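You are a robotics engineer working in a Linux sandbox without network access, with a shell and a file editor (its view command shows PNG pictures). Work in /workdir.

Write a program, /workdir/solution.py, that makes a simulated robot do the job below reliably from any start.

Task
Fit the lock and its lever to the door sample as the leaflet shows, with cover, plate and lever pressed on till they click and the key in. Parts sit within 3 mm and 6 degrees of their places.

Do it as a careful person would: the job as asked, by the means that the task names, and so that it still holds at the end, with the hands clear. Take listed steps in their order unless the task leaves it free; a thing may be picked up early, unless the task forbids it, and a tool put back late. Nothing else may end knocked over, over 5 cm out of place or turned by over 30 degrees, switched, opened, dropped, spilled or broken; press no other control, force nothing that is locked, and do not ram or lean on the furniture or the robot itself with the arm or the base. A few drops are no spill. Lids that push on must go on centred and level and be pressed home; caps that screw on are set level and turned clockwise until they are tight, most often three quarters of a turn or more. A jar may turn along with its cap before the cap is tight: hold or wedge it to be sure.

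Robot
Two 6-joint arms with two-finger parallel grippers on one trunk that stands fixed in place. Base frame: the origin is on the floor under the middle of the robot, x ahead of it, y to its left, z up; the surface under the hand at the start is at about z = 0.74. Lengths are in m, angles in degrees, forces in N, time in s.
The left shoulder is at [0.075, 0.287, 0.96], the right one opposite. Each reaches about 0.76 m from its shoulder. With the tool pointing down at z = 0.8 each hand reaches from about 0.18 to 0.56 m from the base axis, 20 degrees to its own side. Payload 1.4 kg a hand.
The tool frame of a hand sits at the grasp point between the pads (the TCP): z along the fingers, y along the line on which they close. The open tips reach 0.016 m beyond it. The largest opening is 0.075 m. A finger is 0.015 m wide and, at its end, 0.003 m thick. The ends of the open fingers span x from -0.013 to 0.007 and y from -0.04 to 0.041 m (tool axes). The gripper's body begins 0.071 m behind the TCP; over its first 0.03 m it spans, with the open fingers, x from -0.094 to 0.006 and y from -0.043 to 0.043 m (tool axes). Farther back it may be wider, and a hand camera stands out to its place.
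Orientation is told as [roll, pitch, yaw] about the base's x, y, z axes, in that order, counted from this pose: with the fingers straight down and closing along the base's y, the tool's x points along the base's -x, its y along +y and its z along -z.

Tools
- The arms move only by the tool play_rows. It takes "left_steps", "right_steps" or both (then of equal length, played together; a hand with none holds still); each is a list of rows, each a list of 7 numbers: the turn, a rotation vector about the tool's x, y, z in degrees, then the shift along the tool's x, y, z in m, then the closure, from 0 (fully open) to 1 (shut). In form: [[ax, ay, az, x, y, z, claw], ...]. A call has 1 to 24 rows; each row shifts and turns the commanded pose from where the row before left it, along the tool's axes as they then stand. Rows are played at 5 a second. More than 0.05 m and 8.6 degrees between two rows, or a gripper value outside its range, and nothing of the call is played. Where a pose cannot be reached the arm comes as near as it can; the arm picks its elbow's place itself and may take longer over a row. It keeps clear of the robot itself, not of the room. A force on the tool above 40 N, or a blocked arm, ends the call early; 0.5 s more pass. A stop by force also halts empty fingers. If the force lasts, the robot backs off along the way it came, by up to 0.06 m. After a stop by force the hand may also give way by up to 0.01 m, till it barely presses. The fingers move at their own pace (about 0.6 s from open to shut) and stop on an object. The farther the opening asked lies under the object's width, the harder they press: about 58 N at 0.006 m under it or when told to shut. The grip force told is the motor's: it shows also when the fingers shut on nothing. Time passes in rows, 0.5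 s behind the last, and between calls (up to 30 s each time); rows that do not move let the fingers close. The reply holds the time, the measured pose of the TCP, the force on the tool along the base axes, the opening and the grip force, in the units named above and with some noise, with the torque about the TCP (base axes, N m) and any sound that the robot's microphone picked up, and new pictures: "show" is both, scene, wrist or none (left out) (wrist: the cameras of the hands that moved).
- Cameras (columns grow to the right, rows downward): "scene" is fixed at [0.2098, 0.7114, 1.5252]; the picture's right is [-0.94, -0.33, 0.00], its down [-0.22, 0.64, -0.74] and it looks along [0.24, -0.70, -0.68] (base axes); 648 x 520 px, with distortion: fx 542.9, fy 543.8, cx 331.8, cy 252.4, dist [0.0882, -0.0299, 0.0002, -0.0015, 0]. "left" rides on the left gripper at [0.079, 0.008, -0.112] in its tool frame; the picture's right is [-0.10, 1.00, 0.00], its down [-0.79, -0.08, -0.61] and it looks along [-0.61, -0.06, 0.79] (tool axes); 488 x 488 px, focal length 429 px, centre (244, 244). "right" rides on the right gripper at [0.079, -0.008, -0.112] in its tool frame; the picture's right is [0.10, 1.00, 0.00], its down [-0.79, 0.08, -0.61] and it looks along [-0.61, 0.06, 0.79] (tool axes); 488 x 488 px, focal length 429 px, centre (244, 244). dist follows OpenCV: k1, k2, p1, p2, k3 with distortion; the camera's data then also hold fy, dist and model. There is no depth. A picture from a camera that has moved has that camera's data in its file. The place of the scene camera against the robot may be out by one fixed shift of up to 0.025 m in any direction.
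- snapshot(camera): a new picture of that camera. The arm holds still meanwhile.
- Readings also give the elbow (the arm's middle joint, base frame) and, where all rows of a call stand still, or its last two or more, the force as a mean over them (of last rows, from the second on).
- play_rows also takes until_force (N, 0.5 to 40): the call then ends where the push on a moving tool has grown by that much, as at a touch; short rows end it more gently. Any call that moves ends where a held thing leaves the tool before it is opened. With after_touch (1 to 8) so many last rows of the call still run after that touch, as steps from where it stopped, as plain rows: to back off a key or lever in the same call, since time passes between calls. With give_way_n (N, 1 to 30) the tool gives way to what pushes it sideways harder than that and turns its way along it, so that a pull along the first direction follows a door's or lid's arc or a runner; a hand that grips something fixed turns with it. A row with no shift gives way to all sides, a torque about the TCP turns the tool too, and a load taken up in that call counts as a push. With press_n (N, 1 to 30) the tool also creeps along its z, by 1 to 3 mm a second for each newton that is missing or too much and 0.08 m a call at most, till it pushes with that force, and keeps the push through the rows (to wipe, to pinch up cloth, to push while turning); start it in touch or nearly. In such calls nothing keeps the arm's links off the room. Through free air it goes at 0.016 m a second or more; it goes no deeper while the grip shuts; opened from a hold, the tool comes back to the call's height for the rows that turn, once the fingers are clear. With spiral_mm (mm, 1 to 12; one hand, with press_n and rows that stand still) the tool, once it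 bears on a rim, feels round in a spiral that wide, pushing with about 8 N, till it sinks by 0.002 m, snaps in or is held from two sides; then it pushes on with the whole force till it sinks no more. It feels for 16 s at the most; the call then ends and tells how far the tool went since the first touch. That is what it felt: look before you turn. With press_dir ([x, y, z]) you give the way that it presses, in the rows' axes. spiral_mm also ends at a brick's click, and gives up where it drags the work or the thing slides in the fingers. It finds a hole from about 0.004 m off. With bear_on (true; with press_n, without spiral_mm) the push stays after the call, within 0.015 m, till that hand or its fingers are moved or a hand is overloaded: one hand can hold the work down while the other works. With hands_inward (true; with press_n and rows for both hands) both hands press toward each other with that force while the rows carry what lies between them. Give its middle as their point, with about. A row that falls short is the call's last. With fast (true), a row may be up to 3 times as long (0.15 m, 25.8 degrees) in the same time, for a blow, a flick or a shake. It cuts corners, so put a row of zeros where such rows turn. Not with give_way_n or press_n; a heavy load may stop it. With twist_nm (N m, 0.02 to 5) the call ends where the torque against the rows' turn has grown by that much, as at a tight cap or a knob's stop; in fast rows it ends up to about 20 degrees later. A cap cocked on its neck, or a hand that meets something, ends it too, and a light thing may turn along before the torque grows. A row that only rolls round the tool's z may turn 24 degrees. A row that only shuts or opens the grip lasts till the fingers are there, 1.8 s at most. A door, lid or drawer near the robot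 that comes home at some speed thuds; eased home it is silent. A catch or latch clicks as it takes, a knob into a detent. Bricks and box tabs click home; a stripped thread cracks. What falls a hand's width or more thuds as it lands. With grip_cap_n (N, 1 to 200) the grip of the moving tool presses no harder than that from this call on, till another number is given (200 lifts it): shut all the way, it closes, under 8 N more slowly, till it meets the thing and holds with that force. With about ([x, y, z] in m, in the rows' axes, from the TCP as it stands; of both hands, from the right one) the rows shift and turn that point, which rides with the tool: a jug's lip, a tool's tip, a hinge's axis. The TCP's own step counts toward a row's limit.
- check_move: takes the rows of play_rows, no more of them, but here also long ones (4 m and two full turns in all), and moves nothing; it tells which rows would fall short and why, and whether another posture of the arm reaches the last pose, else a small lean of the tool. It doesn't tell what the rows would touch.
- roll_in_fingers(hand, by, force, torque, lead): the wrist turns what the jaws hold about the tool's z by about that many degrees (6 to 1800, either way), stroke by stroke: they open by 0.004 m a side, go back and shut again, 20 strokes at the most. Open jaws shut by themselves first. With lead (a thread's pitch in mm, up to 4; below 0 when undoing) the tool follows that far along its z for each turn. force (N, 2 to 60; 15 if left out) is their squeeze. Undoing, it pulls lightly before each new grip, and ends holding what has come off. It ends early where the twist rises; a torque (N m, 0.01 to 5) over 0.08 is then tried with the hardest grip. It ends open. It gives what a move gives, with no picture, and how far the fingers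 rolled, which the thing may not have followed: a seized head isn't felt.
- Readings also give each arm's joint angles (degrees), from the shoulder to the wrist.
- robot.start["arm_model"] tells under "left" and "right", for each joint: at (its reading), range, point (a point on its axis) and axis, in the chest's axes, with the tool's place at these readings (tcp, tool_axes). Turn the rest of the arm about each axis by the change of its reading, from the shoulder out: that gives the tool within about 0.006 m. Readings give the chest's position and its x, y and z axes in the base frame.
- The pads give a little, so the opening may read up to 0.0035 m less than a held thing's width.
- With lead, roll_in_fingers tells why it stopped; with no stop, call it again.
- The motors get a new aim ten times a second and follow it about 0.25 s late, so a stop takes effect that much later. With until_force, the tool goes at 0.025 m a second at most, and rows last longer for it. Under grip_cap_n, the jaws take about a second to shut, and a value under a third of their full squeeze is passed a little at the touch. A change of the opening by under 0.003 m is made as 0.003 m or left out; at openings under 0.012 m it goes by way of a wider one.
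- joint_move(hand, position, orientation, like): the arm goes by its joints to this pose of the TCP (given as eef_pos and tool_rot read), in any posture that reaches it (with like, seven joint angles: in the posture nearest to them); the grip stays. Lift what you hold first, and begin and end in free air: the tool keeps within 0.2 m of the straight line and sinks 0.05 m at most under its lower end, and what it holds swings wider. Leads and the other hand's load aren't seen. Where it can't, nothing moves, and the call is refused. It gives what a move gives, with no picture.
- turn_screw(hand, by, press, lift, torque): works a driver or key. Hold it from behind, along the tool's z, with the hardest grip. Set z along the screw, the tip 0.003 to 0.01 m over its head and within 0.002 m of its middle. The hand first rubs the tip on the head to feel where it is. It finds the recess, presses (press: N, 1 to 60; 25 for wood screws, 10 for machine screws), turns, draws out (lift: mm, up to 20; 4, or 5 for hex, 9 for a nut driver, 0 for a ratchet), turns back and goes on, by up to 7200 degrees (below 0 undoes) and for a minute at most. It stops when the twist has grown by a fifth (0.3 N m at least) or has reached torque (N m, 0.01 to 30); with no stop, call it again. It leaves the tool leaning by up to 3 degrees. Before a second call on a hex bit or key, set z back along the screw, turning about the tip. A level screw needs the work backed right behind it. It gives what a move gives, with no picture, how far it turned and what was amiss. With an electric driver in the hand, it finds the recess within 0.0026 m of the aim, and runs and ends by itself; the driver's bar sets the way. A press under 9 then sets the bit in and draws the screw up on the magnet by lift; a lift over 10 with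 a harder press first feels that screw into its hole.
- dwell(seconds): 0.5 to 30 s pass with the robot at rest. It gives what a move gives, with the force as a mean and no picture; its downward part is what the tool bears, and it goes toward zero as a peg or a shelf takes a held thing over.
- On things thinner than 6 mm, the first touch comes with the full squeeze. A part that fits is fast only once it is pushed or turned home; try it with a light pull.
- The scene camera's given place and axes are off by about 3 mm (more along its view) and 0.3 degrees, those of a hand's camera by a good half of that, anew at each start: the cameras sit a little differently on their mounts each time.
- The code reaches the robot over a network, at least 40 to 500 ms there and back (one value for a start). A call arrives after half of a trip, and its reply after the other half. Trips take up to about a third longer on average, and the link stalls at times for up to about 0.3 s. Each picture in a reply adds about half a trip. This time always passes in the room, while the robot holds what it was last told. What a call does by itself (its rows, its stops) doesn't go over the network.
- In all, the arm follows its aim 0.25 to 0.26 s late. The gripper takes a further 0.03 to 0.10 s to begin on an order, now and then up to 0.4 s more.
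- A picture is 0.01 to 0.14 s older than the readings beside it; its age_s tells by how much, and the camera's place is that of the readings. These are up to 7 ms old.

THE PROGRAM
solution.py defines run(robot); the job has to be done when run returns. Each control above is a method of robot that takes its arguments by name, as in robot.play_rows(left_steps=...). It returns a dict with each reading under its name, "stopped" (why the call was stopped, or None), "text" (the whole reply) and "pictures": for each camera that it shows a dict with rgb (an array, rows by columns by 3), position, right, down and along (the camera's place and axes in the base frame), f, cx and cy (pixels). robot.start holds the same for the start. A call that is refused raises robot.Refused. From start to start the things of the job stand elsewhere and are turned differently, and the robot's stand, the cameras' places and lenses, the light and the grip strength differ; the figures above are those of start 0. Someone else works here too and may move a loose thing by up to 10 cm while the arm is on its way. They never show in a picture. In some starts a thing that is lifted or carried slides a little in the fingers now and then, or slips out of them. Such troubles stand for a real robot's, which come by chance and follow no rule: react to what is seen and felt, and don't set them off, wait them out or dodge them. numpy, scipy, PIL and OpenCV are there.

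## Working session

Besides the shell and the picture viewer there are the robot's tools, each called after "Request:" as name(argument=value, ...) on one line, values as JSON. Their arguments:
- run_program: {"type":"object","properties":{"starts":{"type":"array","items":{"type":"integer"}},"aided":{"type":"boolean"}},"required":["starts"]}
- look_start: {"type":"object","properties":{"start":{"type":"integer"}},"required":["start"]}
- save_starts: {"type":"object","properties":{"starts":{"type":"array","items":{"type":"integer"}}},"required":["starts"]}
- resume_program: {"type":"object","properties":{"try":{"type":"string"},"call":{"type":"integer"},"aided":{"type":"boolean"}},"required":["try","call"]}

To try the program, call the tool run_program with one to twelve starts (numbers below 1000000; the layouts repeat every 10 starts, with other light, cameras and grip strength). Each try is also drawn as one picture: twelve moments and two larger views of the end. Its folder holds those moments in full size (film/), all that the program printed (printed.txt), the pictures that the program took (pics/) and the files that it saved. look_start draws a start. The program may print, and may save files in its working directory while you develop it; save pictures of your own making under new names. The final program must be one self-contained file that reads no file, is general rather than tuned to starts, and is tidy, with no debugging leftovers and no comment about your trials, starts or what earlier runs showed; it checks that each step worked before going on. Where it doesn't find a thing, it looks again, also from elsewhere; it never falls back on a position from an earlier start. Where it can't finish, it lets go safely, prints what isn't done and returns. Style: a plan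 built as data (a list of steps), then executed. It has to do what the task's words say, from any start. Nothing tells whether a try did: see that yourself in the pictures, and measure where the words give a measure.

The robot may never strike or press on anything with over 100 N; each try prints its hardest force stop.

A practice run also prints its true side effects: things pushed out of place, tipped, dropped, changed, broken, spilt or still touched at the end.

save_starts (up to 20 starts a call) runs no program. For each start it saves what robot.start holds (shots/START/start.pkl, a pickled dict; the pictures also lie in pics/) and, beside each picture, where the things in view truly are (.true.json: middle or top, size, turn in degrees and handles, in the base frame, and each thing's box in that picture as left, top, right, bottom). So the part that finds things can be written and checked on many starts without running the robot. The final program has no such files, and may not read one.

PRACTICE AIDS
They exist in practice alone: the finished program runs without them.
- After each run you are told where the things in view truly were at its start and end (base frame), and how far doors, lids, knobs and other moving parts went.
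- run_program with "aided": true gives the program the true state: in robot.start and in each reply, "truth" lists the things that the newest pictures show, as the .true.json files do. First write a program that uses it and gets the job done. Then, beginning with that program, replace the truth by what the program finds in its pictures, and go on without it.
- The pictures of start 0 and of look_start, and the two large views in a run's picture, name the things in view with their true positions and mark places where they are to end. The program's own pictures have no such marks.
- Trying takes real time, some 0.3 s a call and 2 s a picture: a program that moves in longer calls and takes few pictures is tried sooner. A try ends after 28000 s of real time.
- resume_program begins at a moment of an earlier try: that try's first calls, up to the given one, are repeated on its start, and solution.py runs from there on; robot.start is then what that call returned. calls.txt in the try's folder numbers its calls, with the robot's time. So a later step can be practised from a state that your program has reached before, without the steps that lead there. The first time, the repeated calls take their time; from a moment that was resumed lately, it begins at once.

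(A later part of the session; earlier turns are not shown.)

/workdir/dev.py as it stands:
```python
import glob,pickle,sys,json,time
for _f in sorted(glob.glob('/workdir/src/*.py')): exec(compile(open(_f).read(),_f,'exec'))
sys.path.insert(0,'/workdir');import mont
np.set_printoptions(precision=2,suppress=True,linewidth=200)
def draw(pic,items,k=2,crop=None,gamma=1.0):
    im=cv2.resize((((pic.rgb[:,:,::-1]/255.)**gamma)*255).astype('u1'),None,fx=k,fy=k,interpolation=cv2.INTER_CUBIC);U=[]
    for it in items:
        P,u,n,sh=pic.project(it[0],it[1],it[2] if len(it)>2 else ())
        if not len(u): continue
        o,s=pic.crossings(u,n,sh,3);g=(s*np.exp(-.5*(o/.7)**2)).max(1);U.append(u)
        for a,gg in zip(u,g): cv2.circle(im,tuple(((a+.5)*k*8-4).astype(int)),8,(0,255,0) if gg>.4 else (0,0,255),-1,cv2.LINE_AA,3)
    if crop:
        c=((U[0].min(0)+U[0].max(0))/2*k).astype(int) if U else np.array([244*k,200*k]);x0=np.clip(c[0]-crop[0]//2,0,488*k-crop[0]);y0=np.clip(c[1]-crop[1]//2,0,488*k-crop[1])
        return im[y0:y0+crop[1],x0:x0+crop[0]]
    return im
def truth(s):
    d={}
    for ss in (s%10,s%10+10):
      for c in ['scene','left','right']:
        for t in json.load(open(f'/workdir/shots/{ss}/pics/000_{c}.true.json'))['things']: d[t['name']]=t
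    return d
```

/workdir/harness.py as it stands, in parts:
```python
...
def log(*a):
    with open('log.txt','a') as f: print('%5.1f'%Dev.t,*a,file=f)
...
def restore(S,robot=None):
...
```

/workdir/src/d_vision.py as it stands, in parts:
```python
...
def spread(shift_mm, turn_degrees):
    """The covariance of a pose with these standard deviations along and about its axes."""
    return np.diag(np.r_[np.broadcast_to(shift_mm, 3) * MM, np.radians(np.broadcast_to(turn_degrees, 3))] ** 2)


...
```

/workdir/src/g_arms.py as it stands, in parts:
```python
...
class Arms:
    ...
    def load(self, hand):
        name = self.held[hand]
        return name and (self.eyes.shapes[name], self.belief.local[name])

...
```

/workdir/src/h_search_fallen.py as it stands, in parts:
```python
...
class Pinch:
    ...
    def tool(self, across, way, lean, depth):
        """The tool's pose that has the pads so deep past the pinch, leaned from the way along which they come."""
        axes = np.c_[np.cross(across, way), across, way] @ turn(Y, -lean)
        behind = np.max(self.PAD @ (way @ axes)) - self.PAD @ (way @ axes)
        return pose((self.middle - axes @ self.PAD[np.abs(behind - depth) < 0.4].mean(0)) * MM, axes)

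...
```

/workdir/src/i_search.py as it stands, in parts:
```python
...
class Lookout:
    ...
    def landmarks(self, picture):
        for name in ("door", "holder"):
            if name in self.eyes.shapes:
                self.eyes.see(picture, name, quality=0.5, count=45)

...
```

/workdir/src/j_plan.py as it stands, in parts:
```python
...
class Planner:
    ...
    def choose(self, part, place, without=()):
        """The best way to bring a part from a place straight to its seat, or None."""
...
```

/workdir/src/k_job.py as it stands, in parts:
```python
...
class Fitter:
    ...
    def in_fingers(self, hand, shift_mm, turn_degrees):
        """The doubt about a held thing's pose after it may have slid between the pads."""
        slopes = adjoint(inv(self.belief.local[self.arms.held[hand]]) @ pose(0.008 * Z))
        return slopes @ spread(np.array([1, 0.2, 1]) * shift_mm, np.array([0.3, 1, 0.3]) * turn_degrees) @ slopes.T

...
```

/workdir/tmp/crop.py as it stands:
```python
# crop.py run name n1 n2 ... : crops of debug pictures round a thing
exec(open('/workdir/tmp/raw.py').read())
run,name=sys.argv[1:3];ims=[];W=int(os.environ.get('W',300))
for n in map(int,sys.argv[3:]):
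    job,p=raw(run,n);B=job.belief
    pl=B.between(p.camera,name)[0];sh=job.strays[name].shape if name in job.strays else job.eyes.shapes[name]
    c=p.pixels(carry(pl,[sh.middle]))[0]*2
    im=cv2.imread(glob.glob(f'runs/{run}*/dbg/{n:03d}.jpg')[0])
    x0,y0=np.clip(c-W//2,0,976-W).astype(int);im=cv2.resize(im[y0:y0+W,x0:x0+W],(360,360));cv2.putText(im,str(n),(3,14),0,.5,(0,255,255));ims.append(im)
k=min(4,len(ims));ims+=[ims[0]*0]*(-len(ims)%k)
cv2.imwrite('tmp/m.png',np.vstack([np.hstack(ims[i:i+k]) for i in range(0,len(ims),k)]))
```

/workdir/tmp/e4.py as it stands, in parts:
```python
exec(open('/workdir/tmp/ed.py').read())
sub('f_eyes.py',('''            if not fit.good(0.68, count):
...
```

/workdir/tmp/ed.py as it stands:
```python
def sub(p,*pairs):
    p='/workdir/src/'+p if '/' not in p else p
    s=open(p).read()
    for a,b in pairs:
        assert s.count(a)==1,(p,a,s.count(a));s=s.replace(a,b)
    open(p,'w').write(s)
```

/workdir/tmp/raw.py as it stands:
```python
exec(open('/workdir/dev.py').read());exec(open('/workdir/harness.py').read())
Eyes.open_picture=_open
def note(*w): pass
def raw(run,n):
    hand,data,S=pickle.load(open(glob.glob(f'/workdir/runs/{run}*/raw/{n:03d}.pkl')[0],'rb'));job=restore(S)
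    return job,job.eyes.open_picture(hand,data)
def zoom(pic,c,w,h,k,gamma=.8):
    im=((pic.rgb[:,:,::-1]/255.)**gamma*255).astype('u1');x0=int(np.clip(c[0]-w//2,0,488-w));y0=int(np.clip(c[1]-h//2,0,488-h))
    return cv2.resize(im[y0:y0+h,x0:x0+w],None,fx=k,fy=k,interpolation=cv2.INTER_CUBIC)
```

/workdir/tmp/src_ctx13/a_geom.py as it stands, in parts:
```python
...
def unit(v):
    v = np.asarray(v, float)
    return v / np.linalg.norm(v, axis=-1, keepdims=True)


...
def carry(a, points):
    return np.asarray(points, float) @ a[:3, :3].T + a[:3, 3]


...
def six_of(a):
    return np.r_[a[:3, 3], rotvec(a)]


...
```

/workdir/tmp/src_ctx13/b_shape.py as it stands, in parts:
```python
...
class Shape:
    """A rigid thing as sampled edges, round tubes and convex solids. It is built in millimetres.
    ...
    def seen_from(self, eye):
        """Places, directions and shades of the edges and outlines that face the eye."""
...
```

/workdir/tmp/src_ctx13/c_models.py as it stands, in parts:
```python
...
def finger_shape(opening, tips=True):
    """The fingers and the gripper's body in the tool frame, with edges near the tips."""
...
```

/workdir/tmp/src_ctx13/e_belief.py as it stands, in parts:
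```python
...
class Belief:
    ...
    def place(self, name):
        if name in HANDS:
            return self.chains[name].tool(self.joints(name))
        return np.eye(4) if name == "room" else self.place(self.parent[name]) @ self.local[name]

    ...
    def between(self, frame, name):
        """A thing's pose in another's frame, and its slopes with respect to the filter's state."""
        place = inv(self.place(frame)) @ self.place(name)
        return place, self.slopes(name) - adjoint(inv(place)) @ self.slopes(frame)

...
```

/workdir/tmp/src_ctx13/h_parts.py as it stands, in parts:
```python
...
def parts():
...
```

```bash
cd /workdir && python mont.py tmp/m.png 3 0.5 runs/059_start102/dbg/081.jpg runs/059_start102/dbg/084.jpg runs/059_start102/dbg/099.jpg && sed -n 520,560p runs/059_start102/log.txt | grep -v "settle\| door \| holder " | cut -c1-170 | head -30; grep -n "def hand_shape" -B14 -A22 src/c_models.py
```

```text
923.8   off [-1.2  1.4  7.7] [-12.3   0.1   0. ]
925.2   off [-0.5 -0.5  6.3] [-12.9   0.3   0.1]
927.3   off [ 0.5 -0.2  1.9] [-0.2 -0.1  0.4]
927.3   off [ 0.5 -0.2  1.9] [-0.2 -0.1  0.4]
927.3   off [ 0.5 -1.4  1.9] [-0.2 -0.1  0.4]
929.9   shove 12
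929.9   off [-0.2 -1.3  1.8] [ 0.2  0.2 -0.4]
933.1   shove 16
933.1   off [ 0.3 -0.6  2.8] [ 0.3 -0.1  0. ]
936.2 CALL 505 play_rows {} F [-2.4, 0.0, 5.3] heard: snap
936.2   shove 20
937.6 CALL 506 play_rows {} F [-4.3, -0.9, -0.4] heard: pop
939.0 CALL 507 play_rows {} F [-1.1, 0.7, 1.1] heard: snap
942.3   pic 100 r plate 0.68/157 s3 [-0.5 -0.4  0.2 -0.4 -0.3 -0.4]
942.3   off [-0.3 -0.3  0.4] [-0.3 -0.2 -0.4]
943.9 CALL 511 dwell {'seconds': 0.5} F [1.1, 0.0, -0.5] 
943.9 CHECKPOINT 511 plate
943.9 TAKE lever right 13.669444398519436 [ 5.   0.  -8.7] 0.019
952.8   pic 101 r lever 0.54/164 s2 [ 0.3 -0.8  0.1 -0.3 -0.3 -0.3]
956.2   pic 102 r lever 0.69/180 s3 [0.6 0.5 0.2 0.2 0.3 0.2]
960.7   pic 103 r lever 0.71/178 s1 [-0.2 -0.1 -0.1  0.1  0.1 -0. ]
963.6 closed 18.1 19.0 [ 0.8 -0.   0.9  0.2  0.2  0. ]
967.3 excess -0.048264161793076577
967.3   pic 104 r lever 0.77/104 s0 [ 0.4  0.3  0.2  0.4 -0.1  0.1]
967.3 in hand [ 1.2  0.   0.9  0.5  0.3 -0.1] 1.4517358382069234
969.0 CALL 527 dwell {'seconds': 0.5} F [-0.4, -0.5, -1.4] 
969.0 CHECKPOINT 527 held lever
976.5   pic 105 r lever 0.68/104 s2 [-0.1 -0.1  0.  -0.2  0.1 -0. ]
179-        s.line(at(7.05, 3.05, 13.2), at(7.05, 6.7, -7.3), X, step=1.5)
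180-        s.line(at(7.3, 7.75, -13.3), at(7.3, 15.7, -32.3), X, step=1.5)
181-        s.line(at(6, 0.6, 16.1), at(6, 2.0, 16.1), X, step=0.5)
182-        s.line(at(3, 0, 14.45), at(-2, 0, 14.45), -side * Y, step=1.2)
183-        s.line(at(-9, 0, 10.2), at(-36.2, 1.2, -21.3), -side * Y, step=3)
184-        waist = [at(-26, 0, -10), at(7, 0, -10), at(-26, 3, -10), at(7, 7.3, -10)]
185-        if tips:
186-            s.solid(waist + [at(7, 0, 16), at(-5, 0, 15), at(7, 2.6, 16), at(-5, 2.6, 15)])
187-        s.solid(waist + [at(7, 22, -47), at(7, 24, -66), at(7, 0, -66), at(-76, 0, -66), at(-76, 24, -66)])
188-        s.solid([at(x, out, z) for out in (0, 24) for x, z in ((-55, -48), (-94, -60), (-94, -72), (-55, -72))])
189-    s.block((-94, -43, -101), (9, 43, -64))
190-    return s
191-
192-
193:def hand_shape(opening, tips=True):
194-    """The gripper with its camera and wrist, in the tool frame."""
195-    return built_hand(round(opening / MM), tips)
196-
197-
198-@lru_cache(maxsize=None)
199-def built_hand(opening_mm, tips):
200-    s = finger_shape(opening_mm * MM, tips)
201-    s.solid([(x, y, z) for y in (-22, 22) for x, z in ((89, -102), (67, -119), (84, -141), (106, -124))])
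202-    s.rod((-12, 0, -138), (80, 0, -124), 14, outline=False)
203-    s.rod((-44, 0, -200), (-44, 0, -101), 33, outline=False)
204-    return s
205-
206-
207-@lru_cache(maxsize=1)
208-def forearm_shape():
209-    """Origin: the wrist's pitch joint; z runs toward the elbow."""
210-    s = Shape()
211-    s.rod((0, 0, -35), (0, 0, 250), 40, outline=False)
212-    return s
213-
214-
215-@lru_cache(maxsize=1)
```

View /workdir/tmp/m.png

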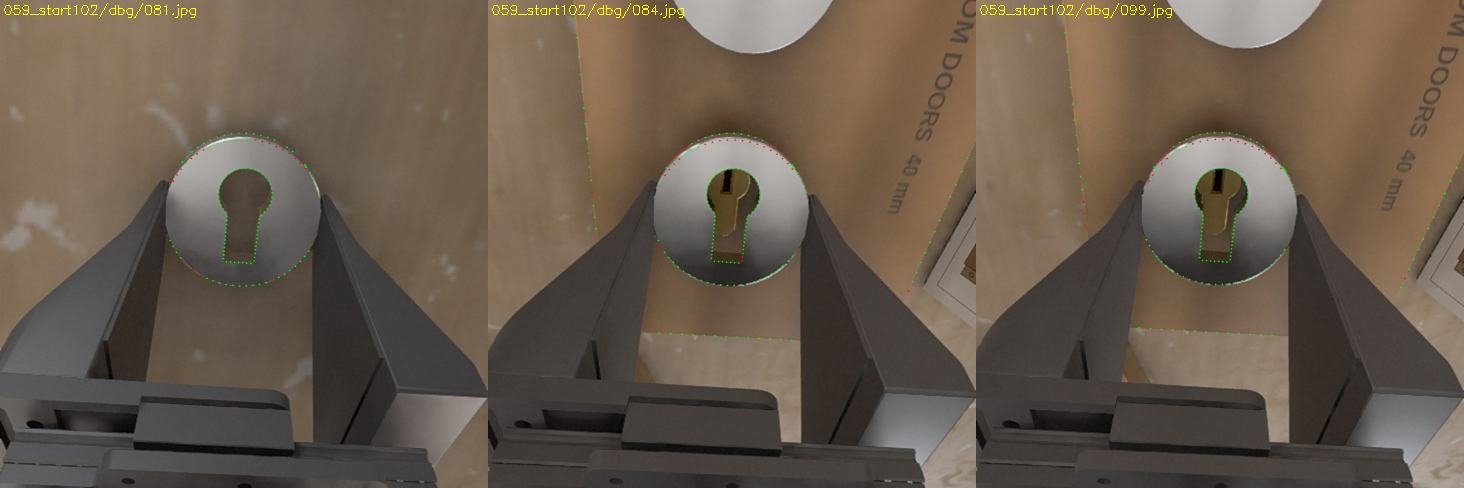

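```bash
cd /workdir
for p in cover plate lever; do echo -n "$p: "; for d in runs/04[2-9]_start* runs/05*_start*; do awk -v p="held $p" '$0~p{f=1} f&&/heard: snap/{g=1} f&&g&&/shove/{print $3; f=0; g=0} /CHECKPOINT/&&$0!~p{f=0;g=0}' $d/log.txt 2>/dev/null; done | sort -n | uniq -c | awk '{printf "%s:%s ",$2,$1}'; echo; done; grep -c "heard: pop" runs/0[45]*_start*/log.txt | grep -v ":0"; grep -h "heard" runs/0[45]*_start*/log.txt | sed 's/.*heard/heard/' | cut -c1-60 | sort | uniq -c | sort -rn | head; grep -h -A3 "closed 5[12]" runs/05[89]*/log.txt | grep "in hand" | awk '{print $NF}' | cut -c1-4 | sort -n | tr '\n' ' '; sed -n 108,135p src/b_shape.py
```

```text
cover: 12:5 16:12 20:13 24:8 28:1 
plate: 16:3 20:12 24:18 28:3 
lever: 12:5 16:7 20:7 24:14 28:1 
runs/044_start64/log.txt:1
runs/059_start102/log.txt:1
    110 heard: snap
     11 heard: thud
      2 heard: pop
      1 heard: thud | stopped in row 5 (left hand): the held thing l
-0.2 -0.0 -0.0 0.05 0.05 0.07 0.07 0.17 0.21 0.21 0.27 0.28 0.28 0.30 0.31 0.31 0.34 0.35 0.36 0.38 0.44 0.46 0.47 0.47 0.49 0.49 0.50 0.52 0.53 0.54 0.55 0.55 0.59 0.63 0.65 0.67 0.71 0.72 0.73 0.77 0.77 0.80 0.82 0.82 0.84 0.87 0.97 1.04 1.61 1.84 1.92 1.93 1.96         angles = np.arange(20)[:, None] * np.pi / 10
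        ring = radius * (np.cos(angles) * u + np.sin(angles) * np.cross(axis, u))
        self.solid(np.vstack([a + ring, b + ring]))
        if outline:
            self.outline(a, b, radius, step)

    def outline(self, a, b, radius, step):
        count = max(3, int(np.linalg.norm(b - a) / step + 0.37))
        share = (np.arange(count)[:, None] + 0.75) / (count + 0.5)
        self.tube(a + share * (b - a), np.tile(unit(b - a), (count, 1)), radius)

    def tube(self, middles, axes, radius):
        self.tubes = np.vstack([self.tubes, np.c_[middles * MM, axes, np.full(len(middles), radius * MM)]])

    def disc(self, radius, height, rounding=0.0, step=2.5):
        """A disc that hangs below the origin, with a rounded upper edge."""
        self.rounding = rounding
        self.arc((0, 0, 0), radius, Z, wall=True, step=step)
        self.rounding = 0.0
        self.arc((0, 0, -height), radius, -Z, wall=True, step=step)
        self.rod((0, 0, -height), (0, 0, -rounding), radius)

    def cup(self, radius, height, wall):
        """A disc that is open below."""
        self.disc(radius, height, 1.0)
        self.arc((0, 0, -height), radius - wall, -Z, step=2.5)
        self.hollow = True
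```

```bash
cd /workdir && sed -n 1,55p src/b_shape.py; sed -n 146,193p src/b_shape.py
```

```text
# ---------------------------------------------------------------- shapes

def spaced(points, count):
    """So many of the points, chosen far from each other."""
    chosen, room = [], np.linalg.norm(points - points.mean(0), axis=1) + 1
    for _ in range(count):
        chosen.append(points[room.argmax()])
        room = np.minimum(room, np.linalg.norm(points - chosen[-1], axis=1))
    return np.array(chosen)


class Shape:
    """A rigid thing as sampled edges, round tubes and convex solids. It is built in millimetres.

    An edge sample holds its place, its direction, the normals of the two faces that meet there,
    a shade (1 where the inner side of a hole's rim is to be the darker one) and its rounding.
    """

    def __init__(self):
        self.edges = np.zeros((0, 14))
        self.rounding, self.hollow = 0.0, False
        self.tubes = np.zeros((0, 7))
        self.solids = []
        self.cloud = np.zeros((0, 3))

    def samples(self, places, directions, first, second, shade=0):
        count = len(places)
        columns = [np.broadcast_to(v, (count, 3)) for v in (np.asarray(places) * MM, directions, first, second)]
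        self.edges = np.vstack([self.edges, np.hstack(columns + [np.tile((shade, self.rounding * MM), (count, 1))])])

    def line(self, a, b, first, second=None, step=3.0, shade=0):
        a, b = np.array(a, float), np.array(b, float)
        count = max(2, int(np.linalg.norm(b - a) / step + 0.37))
        share = (np.arange(count) + 0.75) / (count + 0.5)
        self.samples(a + share[:, None] * (b - a), unit(b - a), first, first if second is None else second, shade)

    def arc(self, centre, radius, face, wall=False, span=(0, 360), step=2.0, shade=0):
        """A circle in a face that looks along x or z."""
        count = max(10, int(np.radians(span[1] - span[0]) * radius / step + 0.37))
        angles = np.radians(span[0] + (np.arange(count)[:, None] + 0.5) / count * (span[1] - span[0]))
        out = np.cos(angles) * np.cross(Y, np.abs(face)) + np.sin(angles) * Y
        self.samples(centre + radius * out, np.cross(face, out), face, out if wall else face, shade)

    def rim(self, points, face, step=3.0, shade=0, closed=True):
        """The rim of a hole or mark in a face, counter-clockwise as seen from outside."""
        for a, b in list(zip(points, points[1:] + points[:1]))[:None if closed else -1]:
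            self.line(a, b, face, step=step, shade=shade)

    def square(self, centre, half, face=Z):
        """The rim of a square hole in a face that looks along z."""
        corners = [np.add(centre, (half * x, half * y, 0)) for x, y in ((-1, -1), (1, -1), (1, 1), (-1, 1))]
        self.rim(corners[::int(face[2])], face, 2, shade=1)

        return other

    def seen_from(self, eye):
        """Places, directions and shades of the edges and outlines that face the eye."""
        places, directions, first, second = self.edges[:, :12].reshape(-1, 4, 3).transpose(1, 0, 2)
        sight = unit(eye - places)
        a, b = (sight * first).sum(1)[:, None], (sight * second).sum(1)[:, None]
        normals = np.where(a * b < 0, np.abs(b) * first + np.abs(a) * second, first + 0.35 * second)
        sharp = (first * second).sum(1, keepdims=True) > 0.5
        places = places + np.where(sharp, 0, self.edges[:, 13:] * (unit(normals) - first - second))
        parts = [np.c_[places, directions, self.edges[:, 12]][np.maximum(a, b)[:, 0] > 0.03]]
        middles, axes, radii = np.split(self.tubes, (3, 6), axis=1)
        across = np.cross(np.cross(axes, eye - middles), axes)
        ratio = np.minimum(radii / np.linalg.norm(across, axis=1, keepdims=True), 1)
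        for side in (-1, 1):
            out = ratio * unit(across) + side * np.sqrt(1 - ratio ** 2) * np.cross(axes, unit(across))
            parts.append(np.c_[middles + radii * out, axes, 0 * radii][ratio[:, 0] < 0.9])
        return np.vstack(parts)

    def hides(self, points, eye, grow=-0.15 * MM):
        """Which of the points lie behind or in this shape, as seen from the eye."""
        hidden = np.zeros(len(points), bool)
        for planes in self.solids:
            at_point = points @ planes[:, :3].T + planes[:, 3] - grow
            at_eye = planes[:, :3] @ eye + planes[:, 3] - grow
            with np.errstate(divide="ignore", invalid="ignore"):
                share = at_point / (at_point - at_eye)
            enters = np.where((at_point > 0) & (at_eye <= 0), share, 0).max(1)
            leaves = np.where((at_point <= 0) & (at_eye > 0), share, 1).min(1)
            hidden |= ~((at_point > 0) & (at_eye > 0)).any(1) & (enters < leaves)
        return hidden

    def distances(self, points):
        return np.min([(points @ planes[:, :3].T + planes[:, 3]).max(1) for planes in self.solids], 0)

    def distance(self, points, limit):
        """How far the nearest of the points is from this shape, or the limit if that is less."""
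        near = points[((points > self.low - limit) & (points < self.high + limit)).all(1)]
        return min(limit, self.distances(near).min()) if len(near) else limit


def gap(first, first_place, second, second_place, limit=0.03):
    """The room between two shapes, up to a limit; below 0 where they overlap."""
    between = inv(first_place) @ second_place
    if np.linalg.norm(carry(between, second.middle) - first.middle) > first.radius + second.radius + limit:
        return limit
    room = first.distance(carry(between, second.cloud), limit)
    return min(room, second.distance(carry(inv(between), first.cloud), limit))
```

```bash
cd /workdir && grep -n "held key" -A200 runs/059_start109/log.txt | grep -v "settle\| door \| holder " | cut -c1-150 | awk '{ if ($2=="off") {c++; if (c<=3 || c%6==0) print} else {c=0; print} }' | head -75
```

```text
425:784.5 CHECKPOINT 391 held key
427-789.6   pic 96 r key 0.77/46 s267 [  0.1   5.4  -0.2 -15.5  -0.    2.9]
432-793.6   pic 97 r key 0.81/47 s6 [-0.7  0.   2.6  0.1 -0.7  0.9]
437-798.0   pic 98 r key 0.71/49 s2 [-0.4  0.   1.8  0.1  0.  -0.3]
441-802.8   off [ 2.5  1.  25.1] [ 0.5 -0.6 -0. ]
442-804.5   off [ 2.9  1.  25.7] [ 0.5 -0.5 -0.2]
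443-806.2   off [ 3.4  1.  25.9] [ 0.5 -0.5 -0.3]
446-808.0   pic 99 r key 0.80/50 s1 [-0.3  0.   1.   0.1 -0.2 -0.6]
447-810.4   off [ 2.4  1.5 25.5] [ 0.2 -0.3  1.2]
448-812.0   off [ 2.2  1.3 25.2] [ 0.4 -0.2 -0. ]
449-813.6   off [ 2.7  0.1 25.2] [ 0.3 -0.1 -2.1]
452-819.1   off [ 2.2  1.1 24.8] [ 0.7 -0.1 -2.9]
457-827.5 AGAIN
459-832.2   pic 100 r key 0.83/34 s7 [ 0.1 -0.2 -1.9  3.4  3.7  0.8]
463-834.4   pic 101 r key 0.83/32 s1 [ 0.1 -0.1 -0.6  0.4  0.7  0.5]
467-836.3   pic 102 r key 0.85/53 s34 [ 0.2 -0.1 -4.9 -3.  -5.6 -2.6]
470-840.3   off [-0.4 -0.6 22.9] [-0.  -0.2  0. ]
471-842.7   off [ 3.5  2.5 19.9] [ 0.9 -1.2  0.4]
472-845.1   off [ 3.2  3.8 19.5] [ 1.4 -1.   0.2]
475-850.4   off [ 2.7  1.9 19.8] [ 0.5 -0.5 -0.8]
477-850.4   pic 103 r key 0.86/44 s0 [ 0.1 -0.  -0.1 -0.  -0.1  0.5]
478-852.5   off [ 2.1  2.6 19.8] [ 0.3 -0.6  2. ]
479-854.3   off [ 1.7  2.3 19.2] [ 0.5 -0.6  0.1]
480-855.9   off [ 1.9  1.9 19.7] [ 0.8 -0.4 -2.9]
483-861.4   off [ 1.3  2.1 19.5] [ 0.5 -0.5 -4.9]
488-870.7 AGAIN
490-876.0   pic 104 r key 0.83/46 s0 [ 0.   0.  -1.9  0.  -0.1 -0.3]
494-877.9   pic 105 r key 0.87/44 s0 [ 0.1 -0.   0.3 -0.1 -0.2  0.7]
499-880.9   pic 106 r key 0.87/44 s0 [ 0.  -0.  -0.9 -0.  -0.   0.1]
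502-884.5   off [-1.6  0.7 22.3] [0.1 0.4 0.1]
503-887.0   off [ 0.7  3.2 18.8] [ 0.9 -0.2  0.2]
504-889.4   off [ 0.6  3.8 18.3] [ 1.6 -0.2  0.1]
507-894.3   off [ 1.1  2.6 18.7] [ 0.5 -0.1 -0.9]
509-894.3   pic 107 r key 0.86/43 s0 [-0.1  0.  -0.1  0.1  0.  -0.4]
510-896.8   off [ 1.1  2.8 18.6] [ 0.2 -0.2  3. ]
511-898.6   off [ 1.   2.6 18.3] [0.4 0.  0.4]
512-900.4   off [ 0.1  3.  18.4] [ 0.9  0.2 -4.4]
515-906.4   off [-0.1  3.2 18.2] [ 0.9 -0.  -7.5]
520-916.4 AGAIN
522-921.8   pic 108 r key 0.86/44 s0 [-0.   0.  -0.4 -0.1 -0.1 -0.1]
526-923.6   pic 109 r key 0.87/43 s0 [ 0.  -0.  -0.3 -0.   0.   0. ]
530-925.5   pic 110 r key 0.87/44 s0 [ 0.  -0.  -0.3 -0.  -0.   0.2]
532-928.3   off [ 0.9  0.  24.3] [-0.1 -0.1 -0.4]
533-929.9   off [-1.5 -1.7 21.5] [-0.6  0.3 -0. ]
534-932.3   off [-2.   2.8 17.8] [0.8 0.  0.3]
537-938.2   off [-1.2  2.2 17.7] [ 0.5  0.5 -0.9]
540-939.8   pic 111 r key 0.87/43 s0 [ 0.   0.   0.6 -0.  -0.1  0.3]
541-942.3   off [-1.2  2.8 18.3] [0.2 0.2 2.9]
542-943.9   off [-1.3  2.5 18.3] [ 0.4  0.4 -0.2]
543-945.7   off [-2.3  2.2 18. ] [ 0.6  0.4 -4.4]
546-951.5   off [-2.5  2.5 18. ] [ 0.7  0.5 -7.5]
551-961.7 AGAIN
553-967.2   pic 112 r key 0.86/44 s0 [-0.   0.  -0.3 -0.  -0.1 -0.1]
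558-971.5   pic 113 r key 0.90/47 s1 [-0.1  0.  -0.3  0.1 -0.3 -0.5]
562-973.5   pic 114 r key 0.86/44 s0 [ 0.1 -0.  -0.8 -0.   0.1 -0.1]
565-976.9   off [-1.5 -0.3 23.9] [ 0.   0.3 -0.1]
566-979.4   off [-1.7  1.9 17.7] [0.9 0.  0.2]
567-981.8   off [-1.8  2.4 17.4] [1.1 0.  0.1]
570-986.6   off [-1.2  1.2 17.4] [ 0.3  0.3 -1.3]
572-986.6   pic 115 r key 0.89/42 s0 [-0.  -0.  -0.   0.   0.  -0.2]
573-989.0   off [-0.1  0.8 17.5] [-0.  -0.3  4. ]
574-990.9   off [ 0.1  0.6 17.3] [ 0.4 -0.3 -0.3]
575-992.7   off [-2.9  3.2 18.2] [ 1.   0.7 -5.7]
578-998.9   off [-1.8  2.2 17.4] [ 1.  -0.8 -8.5]
581-1002.9 AGAIN
583-1008.5   pic 116 r key 0.90/43 s0 [ 0.   0.   0.5 -0.1 -0.1  0.3]
587-1010.3   pic 117 r key 0.85/43 s1 [-0.1 -0.   0.5 -0.  -0.2  0.3]
592-1014.5   pic 118 r key 0.89/44 s1 [ 0.1  0.   0.2  0.  -0.1  0.5]
595-1018.2   off [ 1.5 -0.4 25.4] [ 0.  -0.5 -0. ]
596-1019.9   off [-1.2 -0.  23.2] [-0.2  0.2  0.1]
597-1022.3   off [ 1.1  5.  18.9] [ 1.3 -0.6  0.1]
600-1028.1   off [ 1.8  2.  18.1] [ 0.8 -0.6 -0.8]
603-1029.7   pic 119 r key 0.87/44 s0 [ 0.  -0.  -0.1  0.  -0.   0.2]
604-1032.1   off [ 0.8  3.4 18.2] [ 0.3 -0.5  4.1]
605-1033.9   off [ 1.   2.7 18.2] [ 0.5 -0.2 -0.2]
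```

```bash
cd /workdir && sed -n 408,427p runs/059_start109/log.txt | grep -v "settle\| door \| holder " | cut -c1-150; W=260 python tmp/crop.py 059_start109 key 95 96 97 98 100 102 110 118; grep -n "def key_shape" -A18 src/c_models.py; sed -n 605,700p runs/059_start109/log.txt | grep "TROUBLE\|INSIST\|HUNT\|TAKE\|AGAIN\|CHECK\|closed\|in hand" | cut -c1-150
```

```text
765.8   pic 91 r key 0.81/104 s1 [ 0.2  0.  -0.3 -0.4  1.  -1.2]
769.6   pic 92 r key 0.77/103 s2 [ 0.1 -0.4 -0.   0.1  0.2 -0.1]
774.6   pic 93 r key 0.76/103 s10 [-0.1  0.1  0.1 -0.7 -0.9  0.4]
778.1 closed 4.8999999999999995 5.7 [-0.7  0.   0.1  0.1  0.1  0. ]
781.9 excess 1.390122833440698
781.9   pic 95 r key 0.73/32 s10 [ 0.4 -0.   0.7 -2.4  3.1 -0.7]
781.9 in hand [-0.7 -0.3  0.7 -2.7  2.7 -1. ] 1.5329209479134156
784.5 CALL 391 dwell {'seconds': 0.5} F [0.3, -0.6, -1.1] 
784.5 CHECKPOINT 391 held key
789.6   pic 96 r key 0.77/46 s267 [  0.1   5.4  -0.2 -15.5  -0.    2.9]
155:def key_shape():
156-    """Origin: the middle of the head's upper edge."""
157-    s = Shape()
158-    corners = np.array(list(product((-0.65, 0.65), (-10.25, 10.25), (-21.6, -2.1))))
159-    for a, b in combinations(corners, 2):
160-        if np.count_nonzero(a - b) == 1:
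161-            s.outline(a, b, 2.2, 1.3)
162-    s.solid((corners[:, None] + 2.2 * unit([v for v in product((-1, 0, 1), repeat=3) if any(v)])).reshape(-1, 3))
163-    half = [(1.2, 7, -23.8), (1.2, 7, -30), (1.2, 4.3, -30), (1.2, 4.3, -51.3), (0.5, 1.5, -56)]
164-    blade = np.array(half + [(x, -y, z) for x, y, z in half[::-1]])
165-    for a, b in zip(blade, blade[1:]):
166-        for side in (-1, 1):
167-            s.line(a * (side, 1, 1), b * (side, 1, 1), side * X, unit(np.cross(X, b - a)), 1.3)
168-    s.block((-1.2, -7, -30), (1.2, 7, -23.8))
169-    s.solid(np.vstack([blade[2:8], blade[2:8] * (-1, 1, 1)]))
170-    return s
171-
172-
173-def finger_shape(opening, tips=True):
1039.8 INSIST -1.563960656946179 [0, 0]
1039.8 TROUBLE the right hand cannot reach where it is needed
1110.5 HUNT key [306.6   8.4   9.9] [-0.1 10.   0. ] merit 151 q 0.70 clear 2 afloat -2.6 proof 1.0 None
1130.6 HUNT key [308.2   7.6  11.5] [-0.1 10.  -0.1] merit 302 q 0.77 clear 5 afloat -1.1 proof 1.0 None
1136.0 CHECKPOINT 582 found key
1136.0 TAKE key left 28.157722233865734 [ 0.  -9.9 -1.7] 0.0024
1154.4 closed 1.1 2.4 [ 0.3  0.   0.9 -0.1  0.1 -0.1]
1156.8 in hand [ 1.7 -0.1 -0.7  0.2  0.6 -0. ] 2.482354188556545
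1167.3 TAKE key right 9.484423152655726 [ 0.   5.7 -8.2] 0.0057
1188.2 closed 4.8999999999999995 5.7 [ 1.   0.   0.7  0.2  0.  -0. ]
1202.8 in hand [ 2.2 -0.3  0.3 -0.3 -0.5  0.2] 0.1898435663073099
1204.7 CHECKPOINT 619 held key
1236.3 CHECKPOINT 640 key
```

View /workdir/tmp/m.png

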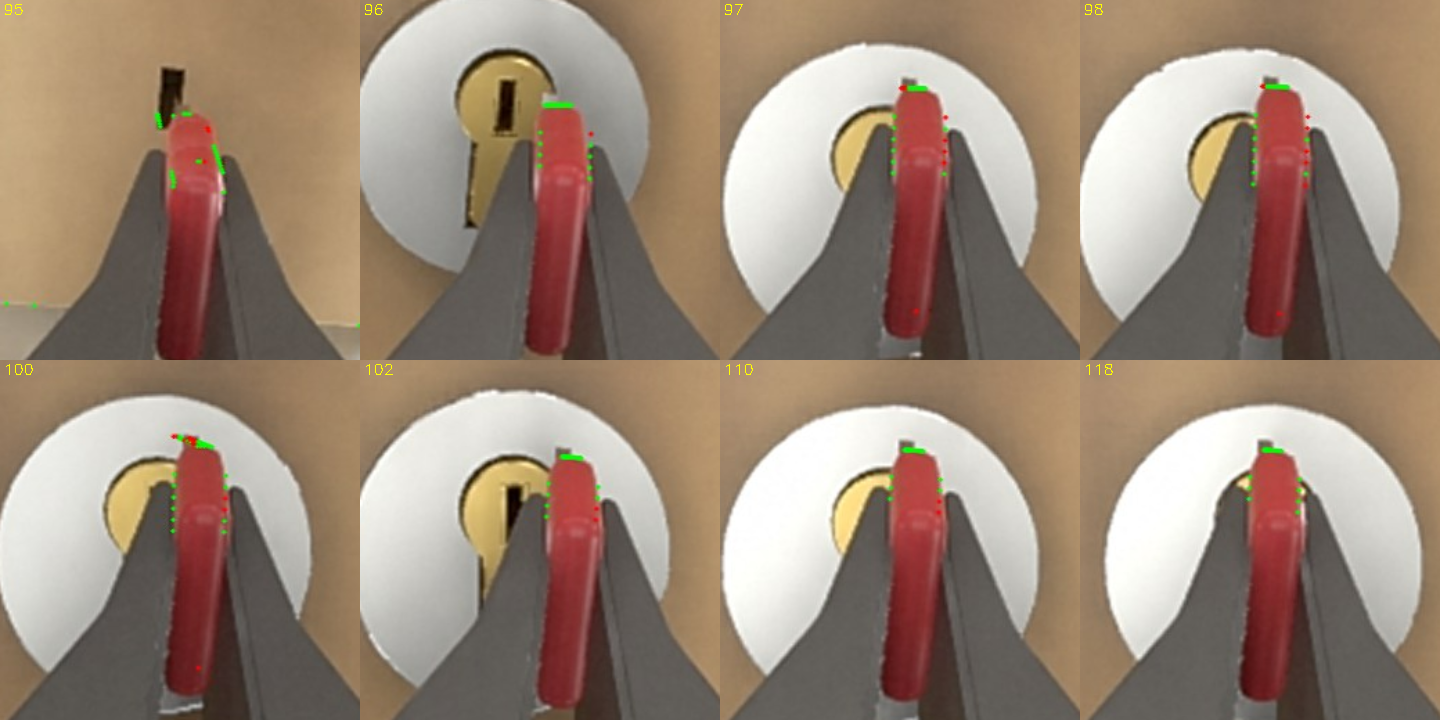

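```bash
cd /workdir && for d in runs/042_start* runs/05[189]_start*; do [ -f $d/log.txt ] && awk -v d=${d#runs/} '/TAKE key/{t=$0; sub(/.*\[/,"[",t)} /held key/{f=1;n=0;s=0;c=""} f&&/pic .* key /{split($6,a,"/"); if(n++<3) c=c" "$6" "$7} f&&/AGAIN/{s++} f&&/CHECKPOINT [0-9]+ key/{print d,t,"again",s,c; f=0}' $d/log.txt; done; echo; for p in lock cylinder spindle rose cover plate lever key; do echo -n "$p again: "; for d in runs/042_start* runs/05[189]_start*; do [ -f $d/log.txt ] && awk -v p=$p '$0~"held "p{f=1;s=0} f&&/AGAIN/{s++} f&&$0~"CHECKPOINT [0-9]+ "p{print s; f=0}' $d/log.txt; done | sort -n | uniq -c | awk '{printf "%s:%s ",$2,$1}'; echo; done
```

```text
042_start73 [ 0.   1.7 -9.8] 0.0057 again 0  0.75/28 s3 0.81/27 s2 0.81/27 s1
042_start76 [ 0.   2.6 -9.7] 0.0057 again 0  0.72/38 s4 0.80/39 s2 0.78/37 s1
042_start77 [  0.   0. -10.] 0.0057 again 0  0.67/74 s4 0.68/74 s1 0.75/72 s1
042_start78 [ 6.4  0.  -7.7] 0.0249 again 0  0.75/112 s0 0.79/112 s1 0.76/117 s0
042_start79 [ 0.   1.7 -9.8] 0.0057 again 0  0.75/33 s3 0.79/31 s1 0.78/32 s3
042_start80 [ 5.   0.  -8.7] 0.0249 again 1  0.80/108 s0 0.72/98 s0 0.74/109 s1
042_start83 [ 0.   1.7 -9.8] 0.0057 again 0  0.73/103 s4
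051_start86 [ 0.   5.7 -8.2] 0.0057 again 0  0.80/98 s155 0.82/100 s3 0.79/101 s4
051_start87 [  0.   0. -10.] 0.0057 again 0  0.62/73 s3 0.62/73 s3 0.63/74 s2
051_start88 [ 6.4  0.  -7.7] 0.0249 again 0  0.78/112 s0 0.78/112 s0 0.79/112 s0
058_start100 [ 5.   0.  -8.7] 0.0249 again 1  0.78/113 s2 0.80/113 s1 0.79/113 s1
058_start90 [ 5.   0.  -8.7] 0.0249 again 0  0.78/94 s0 0.79/94 s0 0.75/94 s0
058_start91 [ 5.   0.  -8.7] 0.0249 again 0  0.82/94 s0 0.72/94 s0 0.72/94 s0
058_start92 [ 4.2  0.  -9.1] 0.0249 again 0  0.86/91 s0 0.83/90 s0 0.82/90 s0
058_start93 [ 0.   1.7 -9.8] 0.0057 again 0  0.77/104 s4
058_start94 [ 5.   0.  -8.7] 0.0249 again 0  0.74/94 s1 0.69/94 s0 0.66/94 s0
058_start95 [ 5.7  0.  -8.2] 0.0249 again 0  0.74/115 s0 0.76/115 s0 0.73/115 s1
058_start96 [ 0.   5.7 -8.2] 0.0057 again 0  0.73/88 s2 0.71/91 s2 0.75/91 s0
058_start97 [  0.   0. -10.] 0.0057 again 0  0.74/74 s1 0.78/73 s1 0.83/73 s1
058_start98 [ 6.4  0.  -7.7] 0.0249 again 0  0.78/110 s0 0.78/110 s0 0.79/110 s0
058_start99 [ 0.   1.7 -9.8] 0.0057 again 0  0.75/31 s5 0.80/35 s4 0.79/33 s1
059_start102 [ 5.   0.  -8.7] 0.0249 again 0  0.78/99 s1 0.78/98 s1 0.77/97 s0
059_start103 [ 0.   1.7 -9.8] 0.0057 again 0  0.72/103 s3
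059_start104 [ 5.   0.  -8.7] 0.0249 again 0  0.79/94 s29 0.79/94 s10 0.80/94 s5
059_start106 [ 0.   2.6 -9.7] 0.0057 again 0  0.73/103 s2
059_start107 [  0.   0. -10.] 0.0057 again 0  0.77/74 s3 0.73/77 s0 0.74/73 s0
059_start108 [ 8.2  0.  -5.7] 0.0249 again 0  0.77/125 s2 0.74/119 s1 0.77/119 s1
059_start109 [ 0.   5.7 -8.2] 0.0057 again 0  0.75/98 s3 0.74/98 s3 0.73/99 s2
059_start111 [ 5.   0.  -8.7] 0.0249 again 0  0.85/94 s0 0.81/94 s0 0.80/94 s0

lock again: 0:37 
cylinder again: 0:34 1:1 
spindle again: 0:34 1:1 
rose again: 0:34 2:1 
cover again: 0:35 
plate again: 0:32 5:1 
lever again: 0:31 
key again: 0:27 1:2 
```

```bash
cd /workdir && cat > tmp/t12.py <<'E'
exec(open('/workdir/tmp/raw.py').read())
_seen=Shape.seen_from
def thinned(s,eye):
    e=_seen(s,eye);side=np.linalg.norm(np.cross(e[:,3:6],unit(eye-e[:,:3])),axis=1)
    return e[np.arange(len(e))*0.618%1<2*side]
def note(*w):
    if isinstance(w[0],Picture) and w[1]==NAME: print('   ',w[2],'s%.0f'%w[3],np.round(six_of(inv(job.belief.between(w[0].camera,NAME)[0])@w[2].place)*np.r_[[1e3]*3,[57.3]*3],1),end='')
NAME='key'
for run,ns in (('059_start109',(95,96,97)),('051_start86',None),('058_start99',None),('059_start104',None)):
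    if ns is None:
        L=open(f'runs/{run}/log.txt').read().split('held key')[1];ns=[int(l.split()[2]) for l in L.split('\n') if 'pic' in l and ' key ' in l][:3]
    for n in ns:
        print(run,n,end='')
        for f in (_seen,thinned):
            Shape.seen_from=f;job,p=raw(run,n);job.lookout.landmarks(p)
            job.eyes.see(p,'key',(spread(0.5,0.3),job.in_fingers(p.hand,2.5,3),job.in_fingers(p.hand,6,10)))
        print()
E
python tmp/t12.py
```

```text
059_start109 95    0.73/32 s10 [ 0.4 -0.   0.7 -2.4  3.1 -0.7]    0.80/20 s1 [ 0.3 -0.3  0.  -1.7  0.4 -0. ]
059_start109 96    0.77/46 s267 [  0.1   5.4  -0.2 -15.5  -0.    2.9]
059_start109 97    0.81/47 s6 [-0.7  0.   2.6  0.1 -0.7  0.9]
051_start86 188Traceback (most recent call last):
  File "/workdir/tmp/t12.py", line 16, in <module>
    job.eyes.see(p,'key',(spread(0.5,0.3),job.in_fingers(p.hand,2.5,3),job.in_fingers(p.hand,6,10)))
                                          ~~~~~~~~~~~~~~^^^^^^^^^^^^^^
  File "/workdir/src/k_job.py", line 153, in in_fingers
    slopes = adjoint(inv(self.belief.local[self.arms.held[hand]]) @ pose(0.008 * Z))
                         ~~~~~~~~~~~~~~~~~^^^^^^^^^^^^^^^^^^^^^^
KeyError: None
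```

```bash
cd /workdir && cat > tmp/t12.py <<'E'
exec(open('/workdir/tmp/raw.py').read())
_seen=Shape.seen_from
def thinned(s,eye):
    e=_seen(s,eye);side=np.linalg.norm(np.cross(e[:,3:6],unit(eye-e[:,:3])),axis=1)
    return e[np.arange(len(e))*0.618%1<2.5*side]
def note(*w):
    if isinstance(w[0],Picture) and w[1]==NAME: print('  |',w[2],'s%.0f'%w[3],np.round(six_of(inv(job.belief.between(w[0].camera,NAME)[0])@w[2].place)*np.r_[[1e3]*3,[57.3]*3],1),end='')
NAME=sys.argv[1]
for run in sys.argv[2:]:
    L=open(glob.glob(f'runs/{run}/log.txt')[0]).read().split('held '+NAME)[1].split('CHECKPOINT')[0];ns=[int(l.split()[2]) for l in L.split('\n') if 'pic' in l and f' {NAME} ' in l][:1]
    for n in ns:
        print(run[-3:],n,end='')
        for f in (_seen,thinned):
            Shape.seen_from=f;job,p=raw(run,n);job.lookout.landmarks(p)
            if job.arms.held[p.hand]: job.eyes.see(p,NAME,(spread(0.5,0.3),job.in_fingers(p.hand,2.5,3),job.in_fingers(p.hand,6,10)))
        print()
E
(python tmp/t12.py key 059_start109 058_start9{0,2,5,6,7,8,9} 059_start10{4,8} > tmp/o1.txt &  python tmp/t12.py spindle 058_start9{0,1,2,3,4,5,6,7,8,9} > tmp/o2.txt; wait); cat tmp/o1.txt tmp/o2.txt; python tmp/t12.py cylinder 058_start9{0,1,3,5,7,8}
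```

```text
109 96  | 0.77/46 s267 [  0.1   5.4  -0.2 -15.5  -0.    2.9]  | 0.54/26 s1 [-0.1  0.2  0.7 -0.2 -0.2 -0.1]
t90 78  | 0.78/94 s0 [ 0.5  0.  -0.3  0.   0.1 -0.3]  | 0.78/94 s0 [ 0.5  0.  -0.3  0.   0.1 -0.3]
t92 86  | 0.86/91 s0 [ 0.5  0.  -0.3 -0.   0.2 -0.1]  | 0.86/91 s0 [ 0.5  0.  -0.3 -0.   0.2 -0.1]
t95 66  | 0.74/115 s0 [ 0.3  0.1 -0.1 -0.1  0.3 -0.2]  | 0.74/115 s0 [ 0.3  0.1 -0.1 -0.1  0.3 -0.2]
t96 71  | 0.85/23 s2 [-0.5 -1.5  0.9  2.4 -0.3  0.2]  | 0.85/17 s2 [-0.5 -1.5  0.8  2.4 -0.2  0.2]
t97 68  | 0.74/74 s1 [ 0.1 -0.3 -0.4 -0.1  0.1  0.5]  | 0.74/73 s1 [ 0.1 -0.2 -0.   0.   0.1  0.6]
t98 76  | 0.78/110 s0 [ 0.2  0.   0.  -0.1  0.4 -0.1]  | 0.78/110 s0 [ 0.2  0.   0.  -0.1  0.4 -0.1]
t99 70  | 0.75/31 s5 [ 0.  -0.3  0.8  1.4  0.2 -0.1]  | 0.74/29 s1 [-0.   0.2  0.2 -0.2 -0.2 -0. ]
104 85  | 0.79/94 s29 [ 0.3  0.1 -1.4  0.1 -0.1  0.1]  | 0.79/94 s29 [ 0.3  0.1 -1.4  0.1 -0.1  0.1]
t90 33  | 0.90/65 s1 [ 0.2  0.1 -0.   0.   0.3 -0.1]  | 0.90/65 s1 [ 0.2  0.1 -0.   0.   0.3 -0.1]
t91 26  | 0.92/65 s0 [-0.7 -0.   0.3 -0.  -0.2  0. ]  | 0.92/65 s0 [-0.7 -0.   0.3 -0.  -0.2  0. ]
t92 40  | 0.91/65 s1 [-0.8 -0.1  0.4  0.1 -0.3 -0. ]  | 0.91/65 s1 [-0.8 -0.1  0.4  0.1 -0.3 -0. ]
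t93 34  | 0.92/65 s0 [-0.3 -0.   0.1  0.  -0.  -0.1]  | 0.92/65 s0 [-0.3 -0.   0.1  0.  -0.  -0.1]
t94 29  | 0.88/62 s1 [-0.2 -0.1  0.   0.1 -0.1 -0.1]  | 0.88/62 s1 [-0.2 -0.1  0.   0.1 -0.1 -0.1]
t95 26  | 0.91/67 s1 [-0.7 -0.1  0.3  0.2 -0.3 -0. ]  | 0.91/67 s1 [-0.7 -0.1  0.3  0.2 -0.3 -0. ]
t96 30  | 0.86/65 s15 [ 0.1  0.  -1.   0.   0.2 -0.1]  | 0.86/65 s15 [ 0.1  0.  -1.   0.   0.2 -0.1]
t97 27  | 0.91/67 s1 [-0.4 -0.   0.2  0.1 -0.1  0.1]  | 0.91/67 s1 [-0.4 -0.   0.2  0.1 -0.1  0.1]
t98 36  | 0.93/54 s0 [ 0.  -0.3 -0.   0.2  0.1  0. ]  | 0.93/54 s0 [ 0.  -0.3 -0.   0.2  0.1  0. ]
t99 30  | 0.92/67 s1 [-1.  -0.1  0.4  0.1 -0.3 -0.2]  | 0.92/67 s1 [-1.  -0.1  0.4  0.1 -0.3 -0.2]
t90 25  | 0.70/178 s9 [-0.9 -0.1  0.3  0.1 -0.7 -0.5]  | 0.70/178 s9 [-0.9 -0.1  0.3  0.1 -0.7 -0.5]
t91 18  | 0.73/176 s10 [-1.1 -0.1  0.4  0.1 -0.8 -0.3]  | 0.73/176 s10 [-1.1 -0.1  0.4  0.1 -0.8 -0.3]
t93 22  | 0.65/181 s0 [ 0.  -0.1 -0.  -0.1  0.   0.1]  | 0.65/179 s0 [ 0.  -0.1 -0.  -0.1  0.   0.1]
t95 18  | 0.64/101 s85 [ 0.5 -0.1 -1.3  2.   0.4  1.2]  | 0.65/98 s85 [ 0.5 -0.1 -1.3  2.   0.4  1.2]
t97 19  | 0.72/115 s1 [-0.   0.2  0.3  0.  -0.1 -0.1]  | 0.72/115 s1 [-0.   0.2  0.3  0.  -0.1 -0.1]
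t98 28  | 0.77/178 s1 [-0.  -0.  -0.1 -0.1  0.1  0.2]  | 0.77/176 s1 [ 0.  -0.  -0.1 -0.1  0.1  0.2]
```

```bash
cd /workdir && cat tmp/ed.py; cat > tmp/e1.py <<'E'
exec(open('/workdir/tmp/ed.py').read())
sub('src/b_shape.py',('''        """Places, directions and shades of the edges and outlines that face the eye."""''','''        """Places, directions and shades of the edges and outlines that face the eye; fewer where they run toward it."""'''),
('''        return np.vstack(parts)

    def hides''','''        found = np.vstack(parts)
        sideways = np.linalg.norm(np.cross(found[:, 3:6], unit(eye - found[:, :3])), axis=1)
        return found[np.arange(len(found)) * 0.618 % 1 < 2.5 * sideways]

    def hides'''))
E
python tmp/e1.py; cat > tmp/t13.py <<'E'
exec(open('/workdir/tmp/raw.py').read())
for s in range(90,100):
    L=open(f'runs/058_start{s}/log.txt').read();n=[l.split()[2] for l in L.split('\n') if 'CHECKPOINT' in l and l.endswith(' lever') and 'held' not in l][0]
    job=restore(pickle.load(open(f'runs/058_start{s}/ck_{n}.pkl','rb')));part=job.parts['key'];G=part.grips;B=job.belief
    print(s,end='')
    def cnt(g):
        cam=B.local['right camera'];eye=(g.tool@cam)[:3,3];sh=job.eyes.shapes['key'];e=sh.seen_from(eye);e=e[~sh.hides(e[:,:3],eye)]
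        return (~finger_shape(g.width).hides(carry(inv(g.tool),e[:,:3]),cam[:3,3],.0015)).sum()
    for sel in (lambda g:g.width<.01,lambda g:g.width>.01,lambda g:g.width<.01 and cnt(g)>50):
        part.grips=[g for g in G if sel(g)];c=job.planner.choose(part,B.place('key'))
        print('  |',c and (c.hand[0],round(c.cost,1),((B.place('key')@c.grip.tool)[:3,2]*10).round(1),int(cnt(c.grip))),end='')
    print()
print([int(cnt(g)) for g in G[:15]],[int(cnt(g)) for g in G[30:45]])
E
python tmp/t13.py
```

```text
def sub(p,*pairs):
    p='/workdir/src/'+p if '/' not in p else p
    s=open(p).read()
    for a,b in pairs:
        assert s.count(a)==1,(p,a,s.count(a));s=s.replace(a,b)
    open(p,'w').write(s)
90  | None  | ('r', np.float64(15.4), array([ 4.9, -0.1, -8.7]), 98)  | None
91  | None  | ('r', np.float64(15.4), array([ 4.4,  2.1, -8.8]), 97)  | None
92  | ('r', np.float64(15.9), array([ -0.4,   0.8, -10. ]), 22)  | ('r', np.float64(14.8), array([ 3.9,  1.4, -9.1]), 97)  | ('r', np.float64(17.6), array([ -0.1,  -0. , -10. ]), 74)
93  | ('r', np.float64(13.1), array([-0.3,  1.7, -9.8]), 25)  | ('r', np.float64(14.7), array([ 4.1,  0.2, -9.1]), 96)  | ('r', np.float64(15.8), array([ -0.2,   0. , -10. ]), 71)
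94  | None  | ('r', np.float64(15.7), array([ 4.8, -1. , -8.7]), 97)  | None
95  | None  | ('r', np.float64(16.1), array([ 5.2,  2.2, -8.3]), 113)  | None
96  | ('r', np.float64(14.5), array([-1.4,  2.3, -9.6]), 19)  | ('r', np.float64(14.9), array([ 3.5,  2. , -9.1]), 97)  | None
97  | ('r', np.float64(11.9), array([ -0.1,   0. , -10. ]), 73)  | ('r', np.float64(14.3), array([ 3.3, -0.1, -9.4]), 94)  | ('r', np.float64(11.9), array([ -0.1,   0. , -10. ]), 73)
98  | None  | ('r', np.float64(17.1), array([ 6.3, -0.9, -7.8]), 113)  | None
99  | ('r', np.float64(13.4), array([-0.1,  1.8, -9.8]), 24)  | ('r', np.float64(14.6), array([ 4. , -0.3, -9.2]), 97)  | ('r', np.float64(13.9), array([ -0.3,   0. , -10. ]), 73)
[20, 25, 19, 72, 77, 83, 91, 98, 101, 102, 105, 108, 110, 109, 107] [87, 81, 86, 86, 88, 90, 94, 95, 97, 97, 113, 114, 112, 114, 114]
```

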